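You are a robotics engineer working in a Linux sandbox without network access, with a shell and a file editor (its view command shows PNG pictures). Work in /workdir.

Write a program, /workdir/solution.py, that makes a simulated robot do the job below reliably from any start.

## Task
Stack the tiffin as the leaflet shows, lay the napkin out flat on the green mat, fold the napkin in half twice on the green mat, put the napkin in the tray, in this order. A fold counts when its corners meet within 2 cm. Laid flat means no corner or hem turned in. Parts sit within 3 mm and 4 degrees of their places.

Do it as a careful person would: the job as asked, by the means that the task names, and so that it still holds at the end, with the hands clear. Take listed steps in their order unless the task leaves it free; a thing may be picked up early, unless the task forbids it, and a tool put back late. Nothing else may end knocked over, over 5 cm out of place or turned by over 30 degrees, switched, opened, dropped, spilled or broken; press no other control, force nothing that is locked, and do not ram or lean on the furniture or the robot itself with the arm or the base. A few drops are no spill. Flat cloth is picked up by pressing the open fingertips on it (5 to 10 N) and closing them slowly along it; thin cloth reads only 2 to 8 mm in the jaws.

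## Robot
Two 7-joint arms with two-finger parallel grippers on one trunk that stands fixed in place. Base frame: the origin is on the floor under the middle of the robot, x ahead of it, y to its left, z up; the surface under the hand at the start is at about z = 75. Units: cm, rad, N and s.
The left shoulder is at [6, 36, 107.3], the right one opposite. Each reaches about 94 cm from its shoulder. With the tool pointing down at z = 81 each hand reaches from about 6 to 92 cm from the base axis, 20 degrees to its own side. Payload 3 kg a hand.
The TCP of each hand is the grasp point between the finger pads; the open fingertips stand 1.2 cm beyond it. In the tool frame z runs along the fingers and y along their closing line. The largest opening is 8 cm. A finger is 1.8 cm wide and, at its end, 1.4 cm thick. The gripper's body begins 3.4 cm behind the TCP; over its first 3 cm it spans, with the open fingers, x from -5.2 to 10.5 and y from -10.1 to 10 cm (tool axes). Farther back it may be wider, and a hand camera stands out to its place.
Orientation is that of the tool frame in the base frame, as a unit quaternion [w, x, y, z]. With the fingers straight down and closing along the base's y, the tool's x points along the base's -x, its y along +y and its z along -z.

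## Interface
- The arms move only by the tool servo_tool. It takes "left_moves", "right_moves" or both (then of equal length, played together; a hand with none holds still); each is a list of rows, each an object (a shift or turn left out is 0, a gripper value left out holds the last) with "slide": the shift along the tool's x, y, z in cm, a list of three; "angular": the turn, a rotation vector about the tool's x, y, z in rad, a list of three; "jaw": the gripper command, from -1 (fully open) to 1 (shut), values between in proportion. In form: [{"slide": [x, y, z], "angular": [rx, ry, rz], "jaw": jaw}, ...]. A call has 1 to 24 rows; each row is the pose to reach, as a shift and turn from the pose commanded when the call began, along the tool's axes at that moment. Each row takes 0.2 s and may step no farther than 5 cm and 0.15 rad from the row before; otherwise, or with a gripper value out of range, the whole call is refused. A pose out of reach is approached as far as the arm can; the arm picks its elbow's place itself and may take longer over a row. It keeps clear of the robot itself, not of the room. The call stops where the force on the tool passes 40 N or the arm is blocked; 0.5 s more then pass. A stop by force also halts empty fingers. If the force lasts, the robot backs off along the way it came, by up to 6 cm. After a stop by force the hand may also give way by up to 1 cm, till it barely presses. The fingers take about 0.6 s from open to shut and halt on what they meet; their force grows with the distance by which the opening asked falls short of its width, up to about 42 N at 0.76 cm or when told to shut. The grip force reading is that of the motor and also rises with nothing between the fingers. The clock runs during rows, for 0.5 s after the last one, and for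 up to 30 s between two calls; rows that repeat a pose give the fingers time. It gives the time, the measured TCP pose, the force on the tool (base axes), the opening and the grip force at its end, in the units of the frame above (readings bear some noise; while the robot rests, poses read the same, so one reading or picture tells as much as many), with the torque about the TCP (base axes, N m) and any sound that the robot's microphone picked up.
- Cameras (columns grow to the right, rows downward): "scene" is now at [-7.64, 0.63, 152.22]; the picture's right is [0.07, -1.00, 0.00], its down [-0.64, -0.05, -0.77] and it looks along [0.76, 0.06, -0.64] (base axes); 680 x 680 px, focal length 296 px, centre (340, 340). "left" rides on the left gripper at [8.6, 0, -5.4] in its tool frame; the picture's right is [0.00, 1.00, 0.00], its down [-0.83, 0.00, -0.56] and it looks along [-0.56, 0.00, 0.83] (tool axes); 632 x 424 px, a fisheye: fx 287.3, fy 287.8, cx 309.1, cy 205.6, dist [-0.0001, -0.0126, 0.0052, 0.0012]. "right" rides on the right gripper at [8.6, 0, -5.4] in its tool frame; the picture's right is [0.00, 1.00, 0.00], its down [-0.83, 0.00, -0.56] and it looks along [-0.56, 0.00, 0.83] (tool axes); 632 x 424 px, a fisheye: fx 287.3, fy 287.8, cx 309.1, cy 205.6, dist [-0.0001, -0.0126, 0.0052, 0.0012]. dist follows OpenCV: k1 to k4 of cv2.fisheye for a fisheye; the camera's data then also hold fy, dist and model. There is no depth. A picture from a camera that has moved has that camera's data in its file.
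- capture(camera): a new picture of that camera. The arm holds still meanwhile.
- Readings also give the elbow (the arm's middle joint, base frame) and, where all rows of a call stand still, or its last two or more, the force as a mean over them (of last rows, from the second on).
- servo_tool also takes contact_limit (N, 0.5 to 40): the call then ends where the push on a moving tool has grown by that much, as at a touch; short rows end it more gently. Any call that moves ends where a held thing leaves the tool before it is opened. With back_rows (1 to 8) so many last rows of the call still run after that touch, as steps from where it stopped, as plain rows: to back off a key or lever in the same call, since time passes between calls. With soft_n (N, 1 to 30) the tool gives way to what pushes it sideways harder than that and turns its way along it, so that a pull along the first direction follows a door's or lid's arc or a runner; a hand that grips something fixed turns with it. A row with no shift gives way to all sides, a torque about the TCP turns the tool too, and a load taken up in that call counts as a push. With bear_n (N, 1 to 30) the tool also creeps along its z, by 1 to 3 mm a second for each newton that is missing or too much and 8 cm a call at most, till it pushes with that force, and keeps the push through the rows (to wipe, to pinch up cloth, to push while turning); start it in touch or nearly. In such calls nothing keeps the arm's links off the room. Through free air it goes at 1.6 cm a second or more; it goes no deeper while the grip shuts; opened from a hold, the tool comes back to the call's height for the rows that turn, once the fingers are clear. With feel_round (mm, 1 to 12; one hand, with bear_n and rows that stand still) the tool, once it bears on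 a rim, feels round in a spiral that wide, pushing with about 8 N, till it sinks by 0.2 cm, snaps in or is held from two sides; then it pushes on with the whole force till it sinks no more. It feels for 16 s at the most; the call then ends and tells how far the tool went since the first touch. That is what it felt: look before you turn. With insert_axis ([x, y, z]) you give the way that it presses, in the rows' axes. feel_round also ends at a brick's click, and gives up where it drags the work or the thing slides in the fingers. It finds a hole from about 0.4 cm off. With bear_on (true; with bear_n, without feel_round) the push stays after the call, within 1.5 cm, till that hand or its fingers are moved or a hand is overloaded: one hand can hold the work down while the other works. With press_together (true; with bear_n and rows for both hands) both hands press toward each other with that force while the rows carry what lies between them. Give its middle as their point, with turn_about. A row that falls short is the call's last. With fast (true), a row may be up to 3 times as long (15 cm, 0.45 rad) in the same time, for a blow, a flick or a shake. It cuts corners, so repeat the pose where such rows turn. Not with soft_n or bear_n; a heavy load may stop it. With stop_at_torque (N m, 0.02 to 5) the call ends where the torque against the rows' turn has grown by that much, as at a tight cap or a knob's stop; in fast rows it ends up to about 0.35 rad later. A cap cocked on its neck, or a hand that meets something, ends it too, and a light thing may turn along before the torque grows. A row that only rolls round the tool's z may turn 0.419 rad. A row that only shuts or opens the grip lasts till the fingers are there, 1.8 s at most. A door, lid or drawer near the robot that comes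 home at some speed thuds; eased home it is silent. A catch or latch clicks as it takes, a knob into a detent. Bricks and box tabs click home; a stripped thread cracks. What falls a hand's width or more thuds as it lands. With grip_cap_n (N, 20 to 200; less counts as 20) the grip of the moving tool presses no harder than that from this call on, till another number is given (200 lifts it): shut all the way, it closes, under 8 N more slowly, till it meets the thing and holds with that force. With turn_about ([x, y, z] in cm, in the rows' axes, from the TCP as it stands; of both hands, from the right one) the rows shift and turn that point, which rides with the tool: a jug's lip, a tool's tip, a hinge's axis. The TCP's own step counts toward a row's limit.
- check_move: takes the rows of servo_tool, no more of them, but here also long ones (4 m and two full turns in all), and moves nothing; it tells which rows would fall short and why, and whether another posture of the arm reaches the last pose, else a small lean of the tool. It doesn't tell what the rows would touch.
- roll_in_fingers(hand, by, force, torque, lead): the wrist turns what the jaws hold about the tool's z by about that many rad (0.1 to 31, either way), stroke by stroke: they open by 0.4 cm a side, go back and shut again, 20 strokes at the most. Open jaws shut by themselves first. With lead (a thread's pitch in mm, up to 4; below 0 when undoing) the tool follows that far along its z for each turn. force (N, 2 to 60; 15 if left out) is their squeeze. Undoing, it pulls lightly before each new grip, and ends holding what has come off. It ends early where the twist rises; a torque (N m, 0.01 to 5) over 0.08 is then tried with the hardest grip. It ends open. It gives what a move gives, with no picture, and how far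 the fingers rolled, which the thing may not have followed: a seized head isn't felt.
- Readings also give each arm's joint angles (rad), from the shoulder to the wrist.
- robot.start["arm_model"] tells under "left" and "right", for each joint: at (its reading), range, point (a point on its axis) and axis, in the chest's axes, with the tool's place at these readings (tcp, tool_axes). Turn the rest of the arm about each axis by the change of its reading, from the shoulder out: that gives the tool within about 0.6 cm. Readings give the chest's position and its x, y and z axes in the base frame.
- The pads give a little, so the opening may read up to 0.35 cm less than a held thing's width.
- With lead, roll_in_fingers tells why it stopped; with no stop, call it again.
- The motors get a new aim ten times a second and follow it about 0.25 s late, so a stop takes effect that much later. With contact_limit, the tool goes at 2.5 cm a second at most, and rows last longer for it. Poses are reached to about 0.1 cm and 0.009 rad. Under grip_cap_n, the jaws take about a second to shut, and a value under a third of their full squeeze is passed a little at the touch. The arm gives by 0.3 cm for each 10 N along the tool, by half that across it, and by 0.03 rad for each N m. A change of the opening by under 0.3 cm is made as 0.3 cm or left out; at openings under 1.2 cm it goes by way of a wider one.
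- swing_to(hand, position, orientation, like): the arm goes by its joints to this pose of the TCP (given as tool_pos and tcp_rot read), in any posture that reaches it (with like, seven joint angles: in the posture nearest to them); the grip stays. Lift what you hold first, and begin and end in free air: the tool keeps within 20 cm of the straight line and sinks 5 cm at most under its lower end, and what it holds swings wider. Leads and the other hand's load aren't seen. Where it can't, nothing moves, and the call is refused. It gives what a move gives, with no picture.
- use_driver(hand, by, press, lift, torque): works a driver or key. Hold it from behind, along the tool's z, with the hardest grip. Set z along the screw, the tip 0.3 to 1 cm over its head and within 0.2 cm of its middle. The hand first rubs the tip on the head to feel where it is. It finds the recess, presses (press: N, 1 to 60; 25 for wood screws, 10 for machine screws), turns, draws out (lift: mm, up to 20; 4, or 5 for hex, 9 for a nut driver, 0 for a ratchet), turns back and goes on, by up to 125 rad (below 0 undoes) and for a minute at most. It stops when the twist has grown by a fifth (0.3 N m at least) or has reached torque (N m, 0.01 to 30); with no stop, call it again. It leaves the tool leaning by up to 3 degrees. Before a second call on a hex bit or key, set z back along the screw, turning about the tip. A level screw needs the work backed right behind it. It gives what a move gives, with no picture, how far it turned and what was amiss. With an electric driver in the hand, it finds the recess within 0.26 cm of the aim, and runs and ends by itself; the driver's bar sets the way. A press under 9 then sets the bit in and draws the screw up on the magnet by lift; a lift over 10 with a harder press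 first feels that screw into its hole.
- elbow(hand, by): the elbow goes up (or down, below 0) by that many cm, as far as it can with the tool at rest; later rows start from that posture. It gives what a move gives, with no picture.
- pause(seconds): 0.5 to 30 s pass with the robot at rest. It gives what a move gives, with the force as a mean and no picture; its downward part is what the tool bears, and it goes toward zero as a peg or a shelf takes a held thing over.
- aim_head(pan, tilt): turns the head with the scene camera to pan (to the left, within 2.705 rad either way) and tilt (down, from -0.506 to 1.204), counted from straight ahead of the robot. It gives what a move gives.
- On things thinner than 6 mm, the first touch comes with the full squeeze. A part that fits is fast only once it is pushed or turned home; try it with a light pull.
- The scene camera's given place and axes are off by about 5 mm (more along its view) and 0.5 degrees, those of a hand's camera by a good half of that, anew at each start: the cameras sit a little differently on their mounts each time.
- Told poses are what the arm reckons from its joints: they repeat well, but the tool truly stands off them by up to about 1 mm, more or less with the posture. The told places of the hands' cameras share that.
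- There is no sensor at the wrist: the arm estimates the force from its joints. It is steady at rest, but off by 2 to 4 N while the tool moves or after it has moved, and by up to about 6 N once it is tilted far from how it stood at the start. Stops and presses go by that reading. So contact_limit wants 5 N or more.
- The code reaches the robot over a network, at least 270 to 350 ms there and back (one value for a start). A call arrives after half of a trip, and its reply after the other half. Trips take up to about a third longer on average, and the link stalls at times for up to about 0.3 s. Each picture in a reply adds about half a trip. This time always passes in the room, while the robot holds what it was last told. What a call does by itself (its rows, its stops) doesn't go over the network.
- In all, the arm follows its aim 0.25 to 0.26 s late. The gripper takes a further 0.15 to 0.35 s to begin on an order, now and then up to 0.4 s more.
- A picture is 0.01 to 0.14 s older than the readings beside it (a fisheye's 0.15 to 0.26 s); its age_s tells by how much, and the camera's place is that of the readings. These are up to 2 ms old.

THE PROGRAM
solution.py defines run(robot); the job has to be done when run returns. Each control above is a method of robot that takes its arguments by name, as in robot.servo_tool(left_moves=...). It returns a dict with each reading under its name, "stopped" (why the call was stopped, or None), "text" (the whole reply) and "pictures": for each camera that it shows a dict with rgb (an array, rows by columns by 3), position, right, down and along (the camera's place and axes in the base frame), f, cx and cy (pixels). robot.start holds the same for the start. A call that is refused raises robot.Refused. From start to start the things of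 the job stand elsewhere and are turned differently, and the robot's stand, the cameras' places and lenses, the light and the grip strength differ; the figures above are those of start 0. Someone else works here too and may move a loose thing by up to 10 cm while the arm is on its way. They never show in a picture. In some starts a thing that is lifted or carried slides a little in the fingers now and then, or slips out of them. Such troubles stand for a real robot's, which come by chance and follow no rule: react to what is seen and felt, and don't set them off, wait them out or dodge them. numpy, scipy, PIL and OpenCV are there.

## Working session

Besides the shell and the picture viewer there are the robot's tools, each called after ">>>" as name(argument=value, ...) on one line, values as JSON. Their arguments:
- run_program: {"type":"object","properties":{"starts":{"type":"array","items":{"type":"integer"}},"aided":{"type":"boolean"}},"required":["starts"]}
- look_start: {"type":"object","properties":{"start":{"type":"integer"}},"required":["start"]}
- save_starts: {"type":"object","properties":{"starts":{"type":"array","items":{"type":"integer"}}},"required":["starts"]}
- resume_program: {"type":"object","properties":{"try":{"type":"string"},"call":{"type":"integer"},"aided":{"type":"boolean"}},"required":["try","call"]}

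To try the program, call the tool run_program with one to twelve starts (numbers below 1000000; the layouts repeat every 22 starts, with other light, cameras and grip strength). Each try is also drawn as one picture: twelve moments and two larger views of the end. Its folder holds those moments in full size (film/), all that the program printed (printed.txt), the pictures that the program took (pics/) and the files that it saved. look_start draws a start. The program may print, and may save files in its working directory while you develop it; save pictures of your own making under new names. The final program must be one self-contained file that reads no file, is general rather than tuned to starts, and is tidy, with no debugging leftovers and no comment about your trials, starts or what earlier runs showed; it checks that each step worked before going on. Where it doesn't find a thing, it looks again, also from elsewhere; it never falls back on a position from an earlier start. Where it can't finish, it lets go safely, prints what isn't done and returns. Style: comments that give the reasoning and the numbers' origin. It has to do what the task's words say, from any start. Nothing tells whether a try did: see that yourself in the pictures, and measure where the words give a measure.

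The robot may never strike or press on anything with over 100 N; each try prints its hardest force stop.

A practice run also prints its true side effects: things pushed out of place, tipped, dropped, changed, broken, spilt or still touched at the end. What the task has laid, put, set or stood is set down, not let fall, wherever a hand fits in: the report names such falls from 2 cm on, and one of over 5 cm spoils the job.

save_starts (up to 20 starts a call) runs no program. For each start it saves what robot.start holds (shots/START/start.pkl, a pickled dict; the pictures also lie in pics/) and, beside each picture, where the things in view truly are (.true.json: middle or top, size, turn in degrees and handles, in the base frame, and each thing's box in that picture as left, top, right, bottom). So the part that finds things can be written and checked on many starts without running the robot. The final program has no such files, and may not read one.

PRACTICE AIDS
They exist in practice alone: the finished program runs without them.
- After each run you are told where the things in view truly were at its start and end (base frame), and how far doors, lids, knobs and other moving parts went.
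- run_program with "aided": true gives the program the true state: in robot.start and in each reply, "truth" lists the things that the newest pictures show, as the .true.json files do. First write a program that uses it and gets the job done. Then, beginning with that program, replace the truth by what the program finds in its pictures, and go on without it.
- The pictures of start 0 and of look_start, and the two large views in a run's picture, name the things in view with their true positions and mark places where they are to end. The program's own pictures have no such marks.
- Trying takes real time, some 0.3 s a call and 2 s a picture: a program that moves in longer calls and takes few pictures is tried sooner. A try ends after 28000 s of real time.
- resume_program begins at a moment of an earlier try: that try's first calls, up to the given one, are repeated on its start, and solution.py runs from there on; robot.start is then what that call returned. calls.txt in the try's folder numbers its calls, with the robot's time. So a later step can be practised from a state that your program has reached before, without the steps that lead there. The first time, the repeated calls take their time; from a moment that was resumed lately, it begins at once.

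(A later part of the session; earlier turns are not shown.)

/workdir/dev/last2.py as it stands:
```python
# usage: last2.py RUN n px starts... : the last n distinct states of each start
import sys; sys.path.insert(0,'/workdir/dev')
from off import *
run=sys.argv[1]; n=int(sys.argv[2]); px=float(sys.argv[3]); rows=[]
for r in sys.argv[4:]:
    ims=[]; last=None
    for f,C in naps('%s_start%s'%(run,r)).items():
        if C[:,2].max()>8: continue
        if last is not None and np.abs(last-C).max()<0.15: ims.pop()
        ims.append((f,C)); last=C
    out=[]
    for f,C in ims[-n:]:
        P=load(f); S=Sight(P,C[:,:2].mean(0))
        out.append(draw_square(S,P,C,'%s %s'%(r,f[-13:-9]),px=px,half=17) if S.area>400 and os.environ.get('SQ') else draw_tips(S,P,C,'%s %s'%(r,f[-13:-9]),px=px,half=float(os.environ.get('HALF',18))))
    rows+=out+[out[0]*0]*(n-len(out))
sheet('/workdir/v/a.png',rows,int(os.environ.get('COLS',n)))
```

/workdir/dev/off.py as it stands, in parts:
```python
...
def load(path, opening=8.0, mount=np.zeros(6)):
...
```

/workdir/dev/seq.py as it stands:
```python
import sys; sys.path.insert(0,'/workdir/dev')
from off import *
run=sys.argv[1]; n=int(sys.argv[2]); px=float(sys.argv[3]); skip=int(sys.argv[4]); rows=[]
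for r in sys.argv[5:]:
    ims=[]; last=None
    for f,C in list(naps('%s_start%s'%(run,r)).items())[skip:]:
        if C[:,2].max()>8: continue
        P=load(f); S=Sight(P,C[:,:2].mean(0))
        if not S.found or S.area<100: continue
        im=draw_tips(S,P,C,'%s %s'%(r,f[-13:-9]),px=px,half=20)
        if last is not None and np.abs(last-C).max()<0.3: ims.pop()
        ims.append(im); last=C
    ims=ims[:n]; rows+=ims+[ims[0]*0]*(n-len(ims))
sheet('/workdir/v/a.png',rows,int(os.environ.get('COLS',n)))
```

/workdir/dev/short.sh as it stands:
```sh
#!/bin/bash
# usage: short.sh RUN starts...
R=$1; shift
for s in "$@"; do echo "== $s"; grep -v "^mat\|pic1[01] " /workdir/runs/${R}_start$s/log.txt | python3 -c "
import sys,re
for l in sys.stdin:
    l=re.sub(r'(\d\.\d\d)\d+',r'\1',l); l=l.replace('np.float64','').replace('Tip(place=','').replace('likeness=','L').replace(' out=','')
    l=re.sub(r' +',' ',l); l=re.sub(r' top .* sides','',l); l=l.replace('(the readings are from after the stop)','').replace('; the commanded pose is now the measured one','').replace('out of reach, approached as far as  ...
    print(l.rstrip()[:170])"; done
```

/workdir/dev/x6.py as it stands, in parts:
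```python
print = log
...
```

```bash
cd /workdir && cat dev/off.py dev/mockbase.py dev/m2.py
```

```text
"""offline helpers: load the program's parts and saved pictures"""
import glob, json, sys, os
_src = ''.join(open(f).read() for f in sorted(glob.glob('/workdir/src/*.py')))
exec(compile(_src, 'src', 'exec'))
np.set_printoptions(suppress=True, linewidth=200, precision=2)
def load(path, opening=8.0, mount=np.zeros(6)):
    path = path.replace('.png', '')
    d = json.load(open(path + '.json'))
    for k in ('position', 'right', 'down', 'along', 'dist'): d[k] = np.array(d[k], float)
    d['rgb'] = cv2.imread(path + '.png')[:, :, ::-1].copy()
    C = np.array([d['right'], d['down'], d['along']]).T
    c, s = math.cos(CAMERA_TILT), math.sin(CAMERA_TILT)
    L = np.array([[0, 1, 0], [-c, 0, -s], [-s, 0, c]]).T
    R = C @ L.T
    q = Rotation.from_matrix(R).as_quat()
    p = pose_from(d['position'] - R @ CAMERA, [q[3], *q[:3]], 0)
    P = Picture(d, p, opening, mount); P.path = path
    return P
def things(start):
    o = {}
    for f in ('scene', 'left', 'right'):
        for t in json.load(open(f'/workdir/shots/{start % 22}/pics/000_{f}.true.json'))['things']:
            o[t['name']] = np.array(t.get('centre', t.get('top')), float)
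    return o
def pics(run, hand=None):
    return [f for f in sorted(glob.glob(f'/workdir/runs/{run}/pics/*_{hand or "*t"}.png')) if not os.path.basename(f).startswith('000')]
def sheet(out, ims, cols):
    h = max(i.shape[0] for i in ims); w = max(i.shape[1] for i in ims)
    W = np.zeros((h * ((len(ims) + cols - 1) // cols), w * cols, 3), np.uint8)
    for k, i in enumerate(ims): W[k // cols * h:k // cols * h + i.shape[0], k % cols * w:k % cols * w + i.shape[1]] = np.clip(i, 0, 255)
    cv2.imwrite(out, W[:, :, ::-1])
import re
def cal(run):
    L=[load(f) for f in pics(run,'left')[:5]]; R=[load(f) for f in pics(run,'right')[:4]]
    return calibrate({'left':L[1:],'right':R},rough_mat(L[0]))
def truths(run):
    """picture path -> {name: (centre, tilt)} from the log"""
    lines=[l for l in open(f'/workdir/runs/{run}/log.txt') if l.startswith('  pic')]
    return {f:{m[0].strip():(np.array(eval(m[1])),float(m[2])) for m in re.findall(r'([a-z ]+) (\[[^\]]*\]) (\d+)\|',l[6:])} for f,l in zip(pics(run),lines)}
def draw(S, pic, label='', box=None, px=7, marks=()):
    c = S.centre if box is None else np.array(box[:2]); h = 23 if box is None else box[2]
    pl = Plan(c, h, 1 / px); im = np.ascontiguousarray(np.clip(pic.colours(pl.at(MAT + .15)) * 1.15, 0, 255)[::-1, ::-1]).astype(np.uint8); n = im.shape[0] - 1
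    uv = lambda p: (int(round(n - (p[1] - pl.origin[1]) * px)), int(round(n - (p[0] - pl.origin[0]) * px)))
    for s in getattr(S, 'sides', []):
        cv2.line(im, uv(s.start + s.out * .5), uv(s.end + s.out * .5), (0, 255, 255) if s.hem > 0.4 else (255, 255, 0) if s.hem > 0.1 else (0, 0, 255), 1)
        if s.length > 9: cv2.putText(im, '%.0f' % s.length, uv((s.start + s.end) / 2 + s.out * 2), 0, 0.35, (255, 255, 255), 1)
    for m in marks: cv2.circle(im, uv(m), 3, (255, 0, 255), -1)
    cv2.putText(im, '%s A%.0f %s' % (label, S.area, '' if getattr(S, 'whole', 0) else 'cut'), (3, 12), 0, 0.4, (255, 255, 0), 1)
    return im
def naps(run):
    """picture path -> true corners, from x6-style logs"""
    out = {}; fs = pics(run)
    for l in open(f'/workdir/runs/{run}/log.txt'):
        m = re.match(r'  pic(\d+) \w t\d+ (.*?) open', l)
        if m and int(m[1]) <= len(fs): out[fs[int(m[1]) - 1]] = np.array([[float(v) for v in p.split(',')] for p in m[2].split()])
    return out
def draw_tips(S, P, C=None, label='', px=7, half=20):
    c = S.centre; im = draw(S, P, label, box=(c[0], c[1], half), px=px); n = im.shape[0] - 1
    uv = lambda p: (int(round(n - (p[1] - c[1] + half) * px)), int(round(n - (p[0] - c[0] + half) * px)))
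    for t in S.tips():
        col = (0, 255, 0) if t.likeness > 0.7 else (255, 255, 0)
        cv2.line(im, uv(t.place), uv(t.place + t.out * 1.5), col, 1); cv2.putText(im, '%d' % (t.likeness * 100), uv(t.place + t.out * 2.5 + (-.5, 1)), 0, 0.4, col, 1)
    if C is not None:
        for p in C: cv2.circle(im, uv(p), 3, (0, 255, 255), 1)
    return im
def draw_square(S, P, C=None, label='', px=7, half=21):
    Q = Square(S); c = Q.centre; im = draw(S, P, label + ' fit%.2f ex%.1f g%.1f' % (Q.fit, Q.excess, Q.gaps.max()), box=(c[0], c[1], half), px=px); n = im.shape[0] - 1
    uv = lambda p: (int(round(n - (p[1] - c[1] + half) * px)), int(round(n - (p[0] - c[0] + half) * px)))
    for h, f, g in zip(Q.hems, Q.feet, Q.gaps):
        cv2.circle(im, uv(h), 1, (255, 255, 0) if g > 0.8 else (0, 0, 255), -1)
    if C is not None:
        for p in C: cv2.circle(im, uv(p), 3, (0, 255, 255), 1)
    return im
"""dry run of the napkin code: ideal arms, painted pictures"""
exec(open('/workdir/dev/off.py').read())
SHAKE = True; START = 0
class Mock:
    def __init__(s, y0):
        s.y0 = y0; s.P = {h: np.array([58., 30 * SIDE[h], 105]) for h in HANDS}; s.R = {h: np.diag([-1., 1, -1]) for h in HANDS}; s.w = {h: 8. for h in HANDS}
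        s.t = 0; s.start = s.reply(); s.poly = np.array([(83,-24),(87.7,-24),(89,-30),(91.6,-40.3),(82,-44.5),(75,-34),(83,-29)]) + (0, y0 - 2.5); s.cell = None; s.square = (np.zeros(2), 0.3); s.worst = {}
    def reply(s, stopped=None):
        r = {'stopped': stopped, 'text': '', 'time_s': s.t}
        for h in HANDS:
            q = Rotation.from_matrix(s.R[h]).as_quat(); r[h + '_tool_pos'] = s.P[h].copy(); r[h + '_tcp_rot'] = [q[3], *q[:3]]; r[h + '_gripper_width'] = s.w[h]; r[h + '_wrist_force'] = 0; r[h + '_joint angles'] = [0, 0, 0, 2, 0, 1, 0]
        return r
    def servo_tool(s, contact_limit=None, bear_n=None, fast=False, **m):
        stop = None; paths = {}
        for h in HANDS:
            rows = m.get(h + '_moves')
            if not rows: continue
            assert 1 <= len(rows) <= 24
            P0, R0 = s.P[h], s.R[h]; s.t += 0.2 * len(rows) / len(m) + 0.8 / len(m)
            for r in rows:
                P = P0 + R0 @ r['slide']; R = R0 @ Rotation.from_rotvec(r['angular']).as_matrix()
                assert dist(P, s.P[h]) <= (15 if fast else 5) and np.linalg.norm(Rotation.from_matrix(s.R[h].T @ R).as_rotvec()) <= 0.15, (h, P, s.P[h])
                s.P[h], s.R[h] = P, R
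                if 'jaw' in r: s.w[h] = max(4 * (1 - r['jaw']), 0.2)
                q = Rotation.from_matrix(R).as_quat(); p = pose_from(P, [q[3], *q[:3]], s.cell.arms.at[h][3])
                if s.cell.obstacles:
                    for k, v, bad in (('stretch', stretch(h, p), lambda v: v > 71), ('clear', -s.cell.clearance(p, s.w[h]), lambda v: v > -0.3), ('wrist', SIDE[h] * (p[3] - azimuth(h, p)), lambda v: v > 2.1)):
                        key = (s.stage, h, k)
                        if bad(v) and v > s.worst.get(key, (-99,))[0]: s.worst[key] = (round(v, 2), p.round(2))
                if contact_limit and P[2] < 76.5: stop = 'touch'; break
                if contact_limit and P[2] > 90 and dist(s.P['left'], s.P['right']) > 23: stop = 'touch'; break
                paths.setdefault(h, []).append((p, s.w[h]))
        n = max([len(v) for v in paths.values()] + [0])
        for i in range(n):
            pp = {h: paths[h][min(i, len(paths[h]) - 1)] if h in paths else (pose_from(s.P[h], s.reply()[h + '_tcp_rot'], 0), 0) for h in HANDS}
            if dist(pp['left'][0][:3], pp['right'][0][:3]) < 40:
                mi, ha = hand_boxes(pp['left'][1]); pts = np.concatenate([a + b * box_points(*[(-1, 1)] * 3, (5, 5, 5)) for a, b in zip(mi, ha)]); pts = pp['left'][0][:3] + pts @ tool_axes(pp['left'][0]).T
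                mi, ha = hand_boxes(pp['right'][1]); g = np.linalg.norm(np.maximum(np.abs(((pts - pp['right'][0][:3]) @ tool_axes(pp['right'][0]))[:, None] - mi) - ha, 0), axis=-1).min()
                key = (s.stage, 'hands')
                if g < 3.5 and -g > s.worst.get(key, (-99,))[0]: s.worst[key] = (round(-g, 2), pp['left'][0].round(2), pp['right'][0].round(2))
        return s.reply(stop)
    def capture(s, camera):
        c, n = math.cos(CAMERA_TILT), math.sin(CAMERA_TILT); C = s.R[camera] @ np.array([[0, 1, 0], [-c, 0, -n], [-n, 0, c]]).T
        d = dict(position=s.P[camera] + s.R[camera] @ CAMERA, right=C[:, 0], down=C[:, 1], along=C[:, 2], f=287.3, fy=287.8, cx=309.1, cy=205.6, dist=np.zeros(4), rgb=np.full((424, 632, 3), 150, np.uint8))
        p = Picture(d, s.cell.arms.at[camera], 8, np.zeros(6))
        def paint(poly, z, col):
            pts = np.concatenate([np.linspace(a, b, 30) for a, b in zip(poly, np.roll(poly, -1, 0))]); cv2.fillPoly(d['rgb'], [(p.project(lifted(pts, z)) * 16).astype(np.int32)], col, shift=4)
        paint(turned(lifted(rect(-10.5, 10.5, -10.5, 10.5), 0), -0.3)[:, :2] + (57, s.y0 - 33), TRAY_RIM, (160, 120, 80)); keep = d['rgb'].copy(); paint(s.poly, 75.4, (170, 60, 55)); mask = (d['rgb'] != keep).any(-1)
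        o, a = s.square
        for k in range(-3, 13):
            for r in (rect(1 + 2.92 * k, 1.9 + 2.92 * k, -9, 36), rect(-9, 36, 1 + 2.92 * k, 1.9 + 2.92 * k)): paint(turned(lifted(r, 0), a)[:, :2] + o, 75.4, (190, 150, 140))
        d['rgb'][~mask] = keep[~mask]
        return {'pictures': {camera: d}}
rect = lambda a, b, c, d: np.array([(a, c), (b, c), (b, d), (a, d)], float)

import builtins; _print = builtins.print
def sq(x, y, a, far=27.2, near=0): return turned(lifted(rect(near, far, 0, 27.2), 0), a)[:, :2] + (x, y), (np.array([x, y]), a)
def setup(y0):
    m = Mock(y0); cell = m.cell = Cell(m); cell.mat = np.array([66.55, y0, 0, 32.4, 34.8]); m.stage = 'start'
    leaflet = box_points((0, 0), (-23, 23), (0, 27), count=(1, 24, 14)); leaflet[:, 0] = 16.6 + 0.6 * leaflet[:, 2]; cell.obstacles['leaflet'] = leaflet + (66.55, y0, 75)
    t = Tiffin(cell); t.axis = cell.mat[:2] + (-8.5, 24.5); t.bail = 0.0; t.count = 4; t.note_obstacles()
    n = Napkin(cell); n.place = cell.mat[:2].copy()
    return m, cell, n
exec(open('/workdir/dev/mockbase.py').read())
print = lambda *a: None
for y0 in (2.5, -7.5, 12.5, 22.5):
    m, cell, n = setup(y0)
    m.poly, m.square = sq(52.5, y0 - 14, -0.15, 24)
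    n.find_tray(); m.stage = 'home'; n.draw_home(n.look()); n.fingers.put_down()
    m.stage = 'smooth'; f = n.fingers.stroke
    def stroke(*a, **k):
        r = f(*a, **k); _print('   ', r, np.round(a[0], 1), np.round(a[1], 1), np.round(a[2:4], 1), end=';'); return r
    n.fingers.stroke = stroke
    for far, near in ((25.2, 0), (27.2, 2)):
        m.poly, m.square = sq(51.2, y0 - 15.1, 0, far, near); s = n.look(); look = n.look
        def flat(*a): m.poly, m.square = sq(51.2, y0 - 15.1, 0); return look()
        n.look = flat; n.smooth(s); n.look = look; _print()
    _print(y0, 't', round(m.t))
    for k, v in m.worst.items(): _print('   ', k, v)
```

```bash
cd /workdir && python3 -c "
import json,glob
f=sorted(glob.glob('shots/0/pics/*scene*.true.json'))[0]
d=json.load(open(f))
print({k:v for k,v in d.items() if k!='things'})
for t in d['things']:
    if 'napkin' in str(t.get('name')) or 'tray' in t['name'] or 'mat' in t['name']: print(t)
"; cat runs/059_start0/printed.txt | head; grep -h "open 0.9[7-9]\|open 1" runs/*/log.txt | awk '{for(i=1;i<=NF;i++) if($i=="open") print $(i+1)}' | sort | uniq -c; grep -h "open 0.99\|open 1\|open 0.98" runs/*/log.txt | head -12; rm -f v/a.png; SQ=1 python3 dev/last2.py 059 1 14 0 2 6; true
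```

```text
{'time_s': 0.0}
{'name': 'napkin', 'centre': [84.3, -33.9, 76.7], 'corners': [[74.8, -33.7, 75.4], [80.8, -43.4, 76.9], [91.6, -40.3, 75.1], [87.9, -24.3, 75.5]], 'top_z': 80.7, 'own_corners': [[83.0, -24.0, 75.3], [88.5, -30.8, 75.1], [91.6, -40.3, 75.1], [76.8, -33.1, 75.1]], 'lies_open': 0.26, 'box': [418, 331, 472, 361]}
{'name': 'green mat', 'top': [66.5, 2.5, 75.2], 'size': [34.8, 32.4], 'yaw': 90.0}
{'name': 'tray', 'top': [56.5, -30.0, 75.5], 'size': [19.8, 19.8], 'yaw': -106.0}
{'name': 'tray', 'centre': [56.5, -30.0, 76.4], 'size': [21.0, 21.0, 2.8], 'yaw': -106.0, 'tilt': 0, 'foot_top_z': [75.0, 77.8], 'box': [411, 366, 486, 435]}
      7 0.97
```

View /workdir/v/a.png

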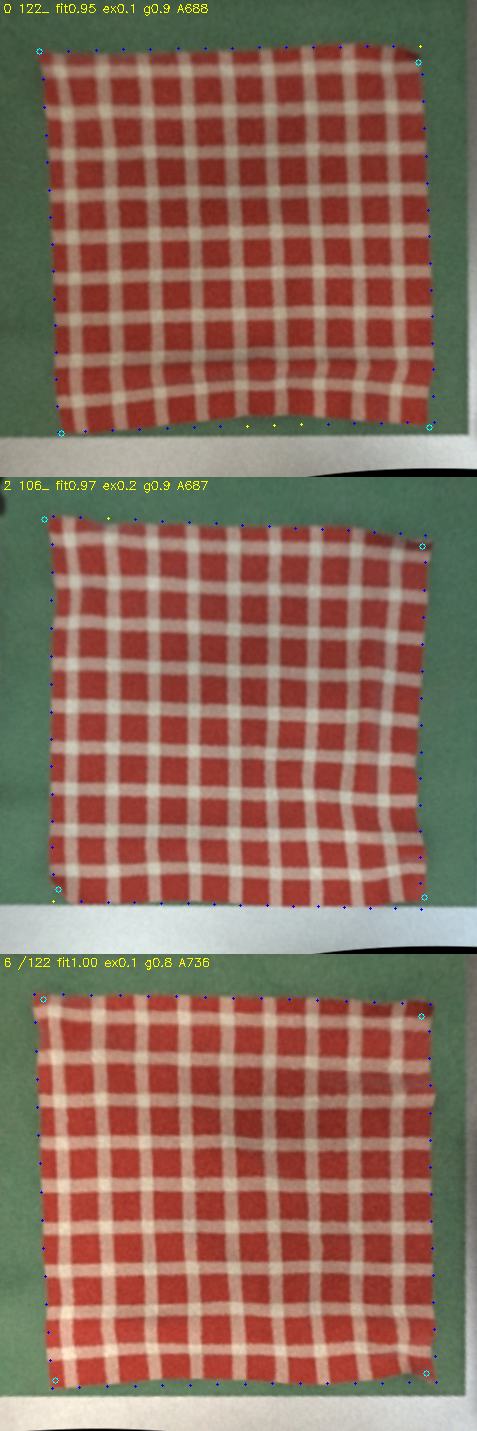

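```bash
cd /workdir && ls runs | sed 's/_.*//' | uniq | tr '\n' ' '; grep -rh "open 0.9\|open 1" runs/*/log.txt runs/*/printed.txt | grep -o "open [01]\.[0-9]*" | sort | uniq -c; grep -rn "open 0.9[6-9]\|open 1" runs/0[0-4]*/log.txt | cut -c1-220 | head
```

```text
003 004 005 006 007 008 009 010 011 012 013 014 015 016 017 018 019 020 021 022 023 024 025 026 027 028 029 030 031 032 033 034 035 036 037 038 039 040 041 042 043 044 045 046 047 048 049 050 051 052 053 054 055 056 057 058 059       1 open 0.9
      2 open 0.92
      1 open 0.93
      3 open 0.94
      3 open 0.95
      7 open 0.97
runs/029_start2/log.txt:5:   NAP swept [[80.0, 13.1, 76.6], [53.7, 13.8, 75.3], [53.9, -13.4, 75.5], [80.9, -12.3, 75.9]] open 0.97 top 76.6 sides [26.3 27.2 27.  25.4]
runs/029_start2/log.txt:6:   NAP flat [[80.0, 13.1, 76.6], [53.7, 13.8, 75.3], [53.9, -13.4, 75.5], [80.9, -12.3, 75.9]] open 0.97 top 76.6 sides [26.3 27.2 27.  25.4]
runs/032_start2/log.txt:1:   NAP flat [[80.0, 13.1, 76.6], [53.7, 13.8, 75.3], [53.9, -13.4, 75.5], [80.9, -12.3, 75.9]] open 0.97 top 76.6 sides [26.3 27.2 27.  25.4]
runs/046_start2/log.txt:1:   NAP flat ((80.0 13.1 76.6) (53.7 13.8 75.3) (53.9 -13.4 75.5) (80.9 -12.3 75.9)) open 0.97 top 76.6 sides [26.3 27.2 27.  25.4]
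```

```bash
cd /workdir && for r in 032 033 034 035 036 037 038 039 040 041 042 043 044 045 046; do for d in runs/${r}_*; do echo "== $d"; grep -h "NAP" $d/log.txt 2>/dev/null | python3 -c "
import sys,re,numpy as np
for l in sys.stdin:
    m=re.match(r'\s*NAP (.*?) ([\[(].*[\])]) open ([\d.]+) top ([\d.]+)',l)
    if not m: continue
    c=np.array(re.findall(r'-?[\d.]+',m[2]),float).reshape(4,3)
    d=np.linalg.norm(c[:,None]-c,axis=-1)
    print('  ',m[1],' '.join('%.1f,%.1f,%.1f'%(p[0],p[1],p[2]-75.2) for p in c),'open',m[3],'top %.1f'%(float(m[4])-75.2),'max %.1f'%d.max())
"; done; done | head -120
```

```text
== runs/032_start2
   flat 80.0,13.1,1.4 53.7,13.8,0.1 53.9,-13.4,0.3 80.9,-12.3,0.7 open 0.97 top 1.4 max 37.7
   scooped 79.9,13.3,1.3 59.7,13.2,0.4 58.1,-11.4,0.7 80.5,-12.6,0.7 open 0.78 top 2.9 max 33.1
   turned 79.9,13.3,1.3 74.0,13.2,1.3 72.8,-12.5,1.2 80.5,-12.6,0.7 open 0.46 top 3.7 max 26.8
   opened 79.9,13.3,1.3 74.3,13.1,0.3 73.9,-13.1,1.1 80.5,-12.6,0.8 open 0.44 top 2.8 max 27.1
   swept 80.3,13.3,1.1 76.8,13.2,1.1 79.2,-12.2,1.7 80.5,-12.6,0.8 open 0.45 top 2.8 max 26.1
   patted 80.5,13.5,1.0 81.3,12.9,2.1 80.2,-12.8,0.5 80.7,-12.5,0.1 open 0.47 top 2.1 max 26.3
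   half 80.5,13.5,1.0 81.3,12.9,2.1 80.2,-12.8,0.5 80.7,-12.5,0.1 open 0.47 top 2.1 max 26.3
== runs/033_start2
   scooped 80.5,13.5,1.0 81.3,12.9,2.1 78.2,-10.7,0.1 79.5,-10.1,0.5 open 0.41 top 2.8 max 24.3
   turned 80.4,13.5,1.0 81.2,12.9,2.2 78.4,3.1,1.3 78.3,3.0,0.8 open 0.26 top 4.5 max 10.7
   opened 80.4,13.5,1.0 81.2,12.8,2.2 78.8,3.3,1.2 78.3,3.1,0.8 open 0.25 top 3.9 max 10.6
   swept 80.4,13.5,1.0 81.2,12.8,2.2 80.3,9.8,3.3 78.9,5.0,1.4 open 0.25 top 4.5 max 8.6
   patted 80.5,13.5,1.0 81.2,12.8,2.2 80.3,9.5,3.1 79.3,5.7,2.1 open 0.25 top 4.5 max 8.0
   quarter 80.5,13.5,1.0 81.2,12.8,2.2 80.3,9.5,3.1 79.3,5.7,2.1 open 0.25 top 4.5 max 8.0
== runs/034_start2
   a 80.4,13.5,1.0 81.2,12.8,2.2 78.0,4.1,1.4 78.4,3.9,0.7 open 0.26 top 3.5 max 9.8
   b 80.4,13.5,1.0 81.2,12.8,2.2 79.0,5.1,1.9 79.3,4.7,0.6 open 0.25 top 3.1 max 8.9
   c 80.4,13.5,1.0 81.3,12.8,2.2 79.7,5.6,2.3 79.7,5.0,0.6 open 0.25 top 3.0 max 8.5
   d 80.4,13.5,1.0 81.3,12.8,2.2 79.7,5.6,2.3 79.7,5.0,0.6 open 0.25 top 3.0 max 8.5
   up 80.4,13.5,1.0 81.3,12.8,2.2 79.7,5.6,2.3 79.7,5.0,0.6 open 0.25 top 3.0 max 8.5
== runs/035_start2
   scooped 80.5,13.5,0.9 81.2,12.7,2.0 77.4,-12.8,1.9 78.9,-12.6,1.4 open 0.44 top 3.4 max 26.5
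   up 80.5,13.5,0.9 81.2,12.6,2.0 78.1,-12.4,3.6 78.0,-12.4,1.1 open 0.43 top 5.8 max 26.2
   turned 80.5,13.5,0.9 81.2,12.5,2.1 77.4,5.3,3.1 74.0,3.4,1.0 open 0.24 top 5.7 max 12.0
   opened 80.5,13.5,0.9 81.5,12.5,2.0 80.1,14.9,2.3 74.7,4.0,2.0 open 0.25 top 3.8 max 12.2
   swept 80.5,13.5,0.9 81.5,12.5,2.0 80.1,14.9,2.4 74.1,4.3,0.9 open 0.25 top 3.4 max 12.3
   patted 80.6,13.5,0.9 81.5,12.5,1.9 80.2,14.9,2.3 74.2,4.2,0.9 open 0.25 top 3.2 max 12.3
   quarter 80.6,13.5,0.9 81.5,12.5,1.9 80.2,14.9,2.3 74.2,4.2,0.9 open 0.25 top 3.2 max 12.3
== runs/036_start2
   pinched 80.5,13.5,0.9 81.1,10.6,1.3 79.8,-9.9,0.3 80.5,-12.6,0.3 open 0.41 top 3.8 max 26.1
   up 80.5,13.5,1.0 81.2,8.9,1.1 80.0,-9.0,0.3 80.5,-12.6,0.3 open 0.41 top 5.3 max 26.1
   up 75.2,11.6,0.1 75.0,2.5,4.3 75.9,-1.2,4.6 72.8,-12.7,0.2 open 0.18 top 16.9 max 24.4
   side 75.2,11.6,0.1 74.9,2.6,4.3 75.9,-1.1,4.6 72.8,-12.7,0.2 open 0.18 top 16.9 max 24.4
== runs/037_start2
   scooped 80.6,13.5,0.9 81.3,12.8,2.1 79.8,-6.8,3.1 80.4,-8.0,0.1 open 0.42 top 3.4 max 21.5
   turned 80.5,13.5,0.9 81.3,12.8,2.1 78.8,5.9,4.9 80.2,6.7,1.2 open 0.25 top 4.9 max 8.8
   opened 80.5,13.5,0.9 81.3,12.8,2.1 80.8,7.7,3.4 81.0,6.9,1.1 open 0.24 top 4.4 max 6.6
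   swept 80.5,13.5,0.9 81.3,12.8,2.1 79.9,13.3,1.4 80.7,9.1,1.0 open 0.24 top 3.5 max 4.4
   patted 80.7,13.5,0.8 81.6,12.8,1.7 80.5,13.0,1.0 80.7,9.1,0.8 open 0.24 top 3.5 max 4.4
   quarter 80.7,13.5,0.8 81.6,12.8,1.7 80.5,13.0,1.0 80.7,9.1,0.8 open 0.24 top 3.5 max 4.4
== runs/038_start2
   ironed 80.8,13.5,0.1 81.9,12.6,0.8 81.3,13.0,0.7 81.3,11.7,1.1 open 0.25 top 2.4 max 2.1
   ironed 80.8,13.5,0.4 81.9,12.6,0.9 81.4,13.0,0.9 81.6,11.6,1.1 open 0.25 top 1.5 max 2.2
   ironed 80.8,13.6,0.1 82.1,12.9,0.1 81.5,14.9,0.1 81.4,15.2,0.8 open 0.26 top 2.0 max 2.5
   ironed 80.8,13.6,0.1 82.1,13.4,0.1 81.8,15.8,0.1 81.8,16.4,0.7 open 0.26 top 2.6 max 3.1
   end 80.8,13.5,0.1 82.1,13.4,0.1 81.8,15.8,0.1 81.8,16.5,0.8 open 0.27 top 2.1 max 3.2
== runs/039_start0
== runs/039_start1
== runs/039_start10
== runs/039_start12
== runs/039_start13
== runs/039_start16
== runs/039_start19
== runs/039_start21
== runs/039_start3
== runs/039_start5
== runs/039_start6
== runs/039_start7
== runs/040_start0
== runs/040_start1
== runs/040_start12
== runs/040_start19
== runs/040_start25
== runs/040_start28
== runs/040_start31
== runs/040_start36
== runs/041_start0
== runs/041_start19
== runs/042_start0
== runs/043_start0
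== runs/044_start1
== runs/044_start12
== runs/044_start19
== runs/044_start25
== runs/044_start28
== runs/044_start31
== runs/044_start36
== runs/044_start47
== runs/045_start1
== runs/045_start19
== runs/045_start2
== runs/046_start2
   flat 80.0,13.1,1.4 53.7,13.8,0.1 53.9,-13.4,0.3 80.9,-12.3,0.7 open 0.97 top 1.4 max 37.7
   pinched 78.9,13.6,1.4 55.7,13.5,0.1 56.6,-13.6,0.2 79.0,-13.2,0.7 open 0.87 top 2.0 max 35.4
   up 68.5,13.9,0.7 67.6,13.2,1.7 66.2,-13.7,2.9 69.1,-12.8,0.4 open 0.15 top 13.7 max 27.8
   laid 65.5,14.5,0.1 65.6,13.7,0.2 65.9,-13.1,0.5 64.7,-12.6,0.6 open 0.44 top 2.8 max 27.6
   opened 65.8,14.3,0.1 65.9,13.4,0.3 67.1,-13.4,0.6 65.9,-12.9,0.6 open 0.5 top 1.2 max 27.7
   swept 65.8,14.3,0.1 65.9,13.4,0.3 67.2,-13.4,0.6 65.9,-12.9,0.6 open 0.5 top 1.2 max 27.7
   patted 65.8,14.3,0.1 65.9,13.4,0.3 67.1,-13.4,0.6 65.9,-12.9,0.6 open 0.5 top 1.2 max 27.7
   half 65.8,14.3,0.1 65.9,13.4,0.3 67.1,-13.4,0.6 65.9,-12.9,0.6 open 0.5 top 1.2 max 27.7
   pinched 66.3,14.1,0.1 67.0,11.4,0.5 68.5,-11.7,0.6 66.4,-12.9,0.6 open 0.41 top 4.8 max 27.0
   up 67.2,13.8,0.1 67.7,11.1,0.5 68.8,-11.1,0.6 67.2,-12.6,0.5 open 0.37 top 7.4 max 26.4
   up 71.3,5.8,0.1 65.9,0.9,3.4 67.6,-2.5,3.1 72.8,-2.8,0.1 open 0.14 top 17.9 max 9.6
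   side 71.4,5.8,0.1 65.9,0.9,3.3 67.5,-2.4,3.1 72.8,-2.8,0.1 open 0.14 top 17.9 max 9.6
   laid 72.0,5.6,0.2 64.9,1.1,0.1 67.7,2.2,0.1 72.4,0.6,0.0 open 0.24 top 4.5 max 8.4
   quarter 72.0,5.6,0.2 64.3,1.0,0.1 67.3,2.5,0.1 72.4,0.6,0.0 open 0.26 top 3.5 max 9.0
```

```bash
cd /workdir && rm -f v/a.png; COLS=6 python3 dev/seq.py 059 3 6 1 14 15 8 7 4 1 0 2 6 19 5 9; dev/short.sh 059 14 15 8 7 | grep -v "pic[12] \|tight\|gather True\|lay True" | cut -c1-150
```

```text
== 14
> open_up
tip right ([ 82.92 -24.01] [-0.78 0.63] 0.79)
 pic3 l t39 45.4,-11.0,4.3 51.8,-4.0,2.2 68.2,-3.4,0.1 54.9,-0.9,0.0 open 0.33 [ 9.7 16.5 13.5 14.5] max 24.4
tips 208.58 ((1.18 0.0) (6.49 0.1) (21.95 0.0) (23.86 0.82) (12.47 0.28) (5.55 0.34))
second ([67.51 -3.95] [0.83 0.55] 0.82) [65.32 -4.97 76.55 0.32 0. 0. ] 4.5
 pic4 r t89 78.6,-14.7,1.1 62.5,-6.6,0.7 75.4,15.1,1.9 57.6,-1.6,0.1 open 0.46 [18. 25.3 24.5 24.8] max 30.0
tips 318.06 ((22.92 0.9) (26.98 0.25) (12.97 0.47) (8.53 0.0) (1.01 0.0))
second ([57.55 -1.75] [-1. -0.01] 0.9) [59.96 -0.93 76.55 0.67 0. 0. ] 4.5
 pic5 r t148 51.9,-8.4,0.8 58.8,8.5,0.1 79.9,14.1,1.2 76.8,-9.9,1.4 open 0.6 [18.3 21.9 24.2 25. ] max 35.9
draw_home {'left': ([58.8, 8.5]), 'right': ([51.3 , -8.12])} {'left': (6.7), 'right': (6.7)}
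 !! 154.5 ['stopped in row 19 (right hand): the force on the tool passed its limit at 49 N  (hand on the other arm)']
 . gather False (5.01 5.01)
 pic6 r t167 51.9,-8.4,0.8 58.8,8.5,0.1 79.9,14.1,1.2 76.8,-9.9,1.4 open 0.6 [18.3 21.9 24.2 25. ] max 35.9
 pic7 r t178 51.9,-8.4,0.8 58.8,8.5,0.1 79.9,14.1,1.2 76.8,-9.9,1.4 open 0.6 [18.3 21.9 24.2 25. ] max 35.9
draw_home {'left': ([58.92, 8.52]), 'right': ([51.3 , -8.23])} {'left': (6.7), 'right': (6.7)}
 !! 183.4 ['stopped in row 19 (right hand): the force on the tool passed its limit at 50 N  (hand on the other arm)']
 . gather False (5.01 5.01)
 pic8 r t198 51.9,-8.4,0.8 58.8,8.5,0.1 79.9,14.1,1.2 76.8,-9.9,1.4 open 0.6 [18.3 21.9 24.2 25. ] max 35.9
 pic9 r t207 51.9,-8.4,0.8 58.8,8.5,0.1 79.9,14.1,1.2 76.8,-9.9,1.4 open 0.6 [18.3 21.9 24.2 25. ] max 35.9
draw_home {'left': ([58.82, 8.5 ]), 'right': ([51.32, -8.25])} {'left': (6.7), 'right': (6.7)}
 !! 213.3 ['stopped in row 19 (left hand): the force on the tool passed its limit at 48 N  (hand on the other arm)']
 . gather False (5.01 5.01)
== 15
> open_up
tip right ([ 82.92 -24.51] [-0.81 0.58] 0.78)
 pic3 l t39 46.4,-10.8,4.1 48.0,-1.8,-0.1 66.6,-2.3,0.1 54.5,-3.7,2.5 open 0.31 [10.1 18.6 12.4 10.9] max 22.3
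tips 198.42 ((3.35 0.0) (2.7 0.0) (5.17 0.0) (8.76 0.0) (21.26 0.37) (23.08 0.91) (9.63 0.22))
second ([66.48 -3.05] [0.79 0.61] 0.91) [64.29 -4.04 76.55 0.37 0. 0. ] 4.5
 pic4 r t90 79.4,-17.8,1.3 62.0,-7.4,0.1 76.6,14.7,3.0 58.8,-3.2,0.1 open 0.42 [20.3 26.6 25.4 25.3] max 32.7
tips 290.77 ((22.98 0.83) (27.84 0.52) (9.02 0.0) (3.36 0.0))
second ([58.8 -3.25] [-1. 0.] 0.83) [61.48 -2.6 76.55 0.76 0. 0. ] 4.5
 pic5 r t147 52.9,-9.2,1.0 58.7,2.5,0.4 78.0,13.7,1.1 77.1,-8.7,1.3 open 0.6 [13.1 22.3 22.4 24.2] max 34.0
draw_home {'left': ([55.92, 5.88]), 'right': ([52.55, -9.5 ])} {'left': (6.7), 'right': (6.7)}
 !! 153.6 ['left hand OOR: row 17 (row 17: the arm would meet the other arm; short by 1.3 cm and 0.03 rad)']
 . gather False (5.02 5.0)
SWING left (-0.55 -0.64 -0.29 2.69 -0.22 1.08 -0.65)
 pic6 r t169 52.9,-9.2,1.0 58.7,2.5,0.4 78.0,13.7,1.1 77.1,-8.7,1.3 open 0.6 [13.1 22.3 22.4 24.2] max 34.0
 pic7 r t179 52.9,-9.2,1.0 58.7,2.5,0.4 78.0,13.7,1.1 77.1,-8.7,1.3 open 0.6 [13.1 22.3 22.4 24.2] max 34.0
draw_home {'left': ([55.91, 5.95]), 'right': ([52.41, -9.3 ])} {'left': (6.7), 'right': (6.7)}
 !! 186.0 ['stopped in row 19 (right hand): the force on the tool passed its limit at 47 N  (hand on the other arm)']
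 . gather False (5.02 5.0)
 pic8 r t201 52.9,-9.2,1.0 58.7,2.5,0.4 78.0,13.7,1.1 77.1,-8.7,1.3 open 0.6 [13.1 22.3 22.4 24.2] max 34.0
 pic9 r t211 52.9,-9.2,1.0 58.7,2.5,0.4 78.0,13.7,1.1 77.1,-8.7,1.3 open 0.6 [13.1 22.3 22.4 24.2] max 34.0
draw_home {'left': ([55.79, 5.85]), 'right': ([52.42, -9.28])} {'left': (6.7), 'right': (6.7)}
 !! 216.8 ['stopped in row 19 (right hand): the force on the tool passed its limit at 44 N  (hand on the other arm)']
 . gather False (5.02 5.0)
== 8
> open_up
tip right ([ 83.32 -24.38] [-0.77 0.63] 0.75)
 pic3 l t37 45.6,-10.9,4.2 50.1,-1.9,1.0 64.8,3.4,0.1 53.9,-5.4,0.0 open 0.32 [10.6 15.7 14. 10.8] max 24.3
tips 201.05 ((4.81 0.0) (20.33 0.79) (24.43 0.82) (10.35 0.52) (2.32 0.41))
second ([64.48 2.96] [0.67 0.74] 0.82) [62.58 1.49 76.55 0.63 0. 0. ] 4.5
 pic4 r t88 79.4,-15.3,2.3 62.2,-6.8,0.2 75.5,15.0,2.5 58.4,-3.3,0.1 open 0.44 [19.3 25.6 25.2 24.3] max 30.6
tips 298.75 ((23.25 0.84) (28.53 0.59) (10.31 0.33) (2.33 0.22))
second ([58.68 -3.5 ] [-1. -0.06] 0.84) [61.06 -2.52 76.55 0.76 0. 0. ] 4.5
 pic5 r t150 50.9,-8.8,0.6 58.9,10.3,0.1 75.9,14.5,0.3 76.1,-11.2,1.2 open 0.64 [20.7 17.5 25.7 25.3] max 34.2
draw_home {'left': ([59.3 , 9.88]), 'right': ([51.18, -8.75])} {'left': (6.7), 'right': (6.7)}
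 pic6 r t208 53.3,-8.1,0.1 52.9,15.2,0.1 72.5,23.3,0.9 72.5,-2.0,1.4 open 0.61 [23.3 21.2 25.3 20.2] max 36.8
 pic7 l t218 53.3,-8.1,0.1 52.9,15.2,0.1 72.5,23.3,0.9 72.5,-2.0,1.4 open 0.61 [23.3 21.2 25.3 20.2] max 36.8
draw_home {'left': ([52.53, 15.42]), 'right': ([53.28, -7.71])} {'left': (6.7), 'right': (6.7)}
 pic8 r t277 51.9,-12.0,0.4 59.2,13.0,0.1 73.0,18.5,0.7 72.8,-8.9,1.4 open 0.73 [26. 14.9 27.4 21.2] max 37.1
square 533.36 0.81 1.78 [8. 4.41 0.99 6.13] 117.53
stroke 0 8.0 [54.42 14.75] [-1. -0.05]
stroke 4 6.91 [53.8 5.88] [-1. -0.05]
stroke 8 6.05 [53.18 -2. ] [-1. -0.05]
stroke 13 4.42 [52.05 -9.12] [-1. -0.05]
 pic9 r t337 46.2,-10.6,0.2 57.6,11.5,0.1 70.6,18.1,0.5 71.8,-8.7,1.4 open 0.79 [24.9 14.6 26.8 25.7] max 37.7
GIVEUP time
== 7
> open_up
tip right ([ 83.26 -14.79] [-0.78 0.63] 0.8)
 pic3 l t37 37.9,0.5,3.4 46.2,3.3,0.3 58.2,9.0,0.1 39.8,5.9,-0.2 open 0.36 [ 9.3 13.3 18.7 6.8] max 22.3
tips 227.46 ((3.18 0.39) (2.21 0.0) (5.64 0.26) (19.25 0.0) (22.39 0.91) (12.97 0.37))
second ([57.42 8.56] [0.82 0.57] 0.91) [56.5 5.05 76.55 0.47 0. 0. ] 4.5
 pic4 r t86 72.4,-7.4,-0.1 72.6,10.0,0.8 76.4,25.4,1.2 60.8,9.2,0.1 open 0.38 [17.4 15.9 22.5 20.3] max 33.1
tips 238.01 ((30.7 0.5) (26.75 0.29) (12.94 0.0) (7.9 0.23) (5.66 0.79) (19.96 0.82))
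second ([61.3 8.52] [-0.99 0.14] 0.82) [64.05 8.72 76.74 0.78 0.18 0.18] 4.5
 pic5 l t146 55.6,-0.3,0.9 60.0,19.5,0.2 75.8,24.8,0.8 78.5,1.7,0.8 open 0.57 [20.3 16.7 23.3 23. ] max 32.2
```

View /workdir/v/a.png

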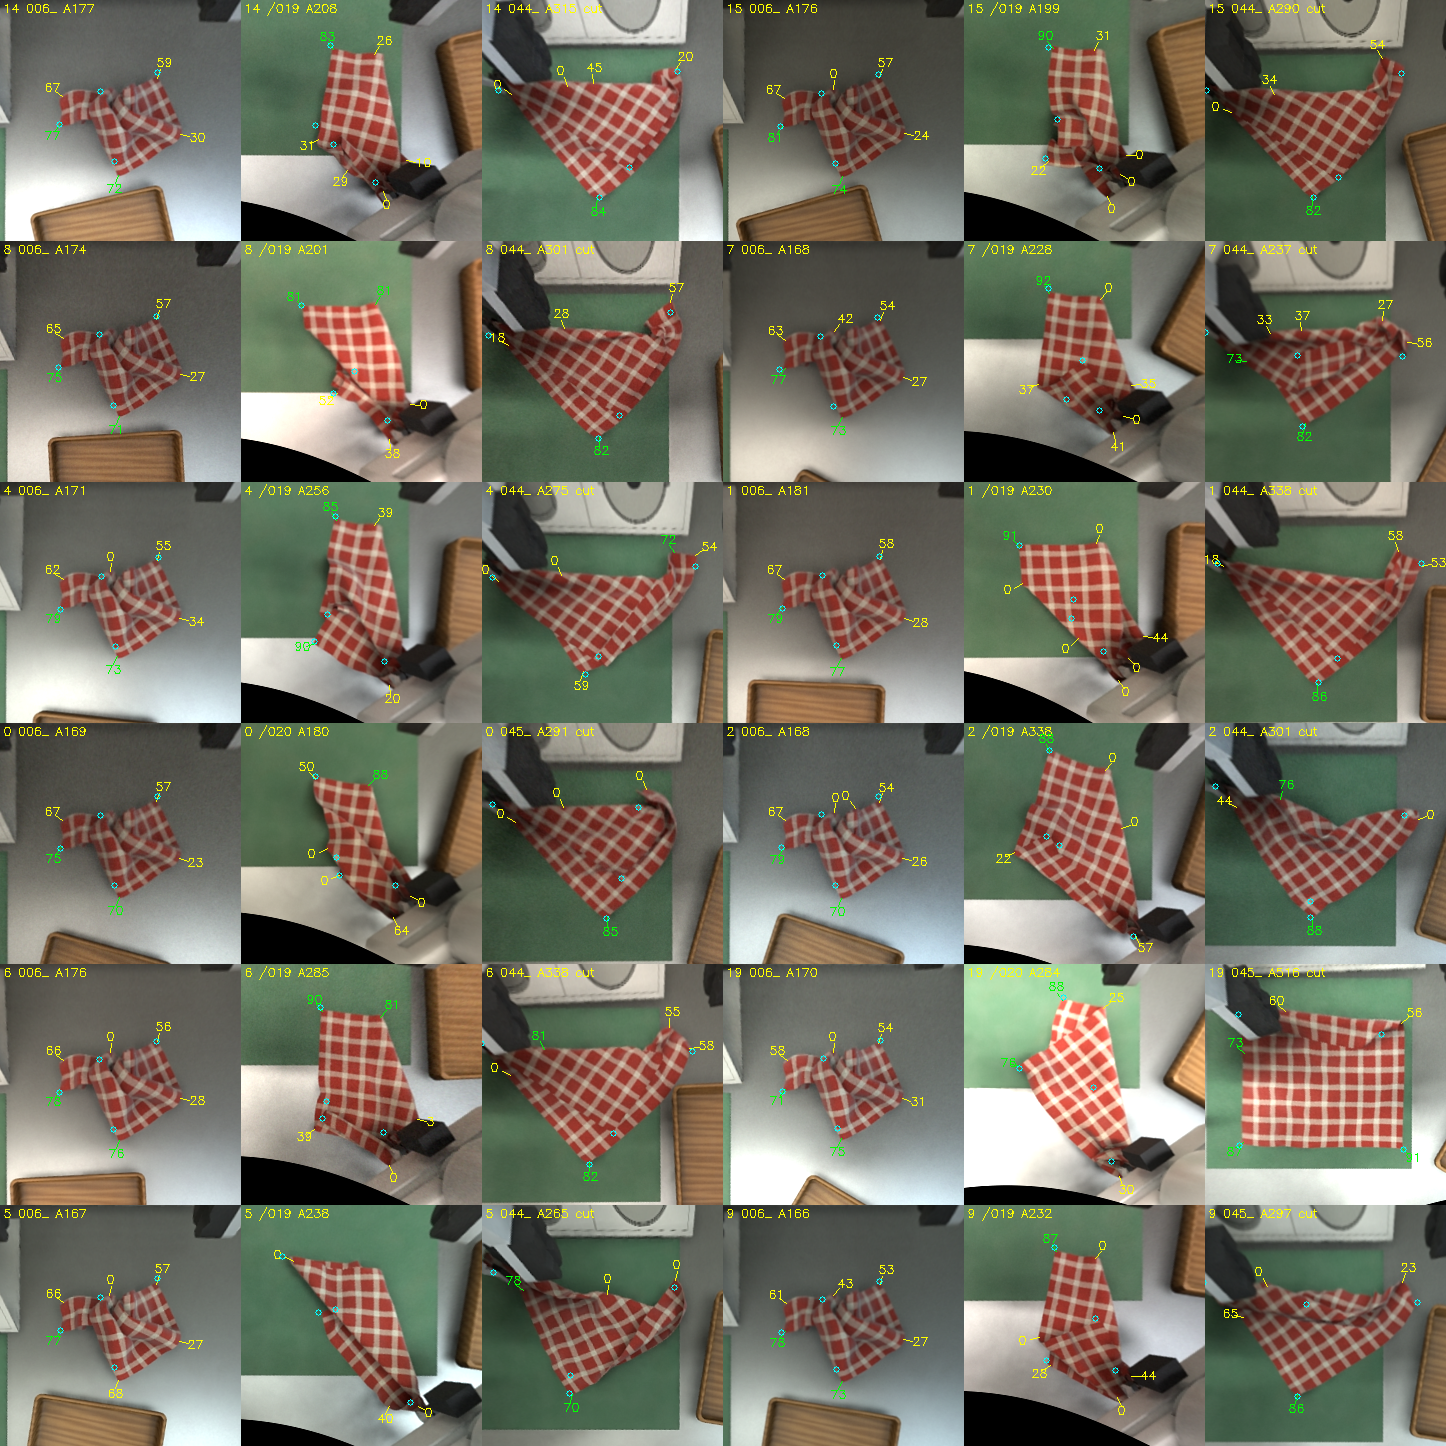

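```bash
cd /workdir && rm -f v/a.png; COLS=6 python3 dev/seq.py 059 1 6.5 4 14 15 8 7 4 1 0 2 6 19 5 9; mv v/a.png v/b.png; COLS=6 python3 dev/seq.py 056 1 6.5 4 $(ls runs | grep 056_ | sed 's/.*start//'); python3 -c "
from PIL import Image
a=Image.open('v/b.png');b=Image.open('v/a.png');w=Image.new('RGB',(a.width,a.height+b.height));w.paste(a,(0,0));w.paste(b,(0,a.height));w.save('v/a.png')"
```

```text
(no output)
```

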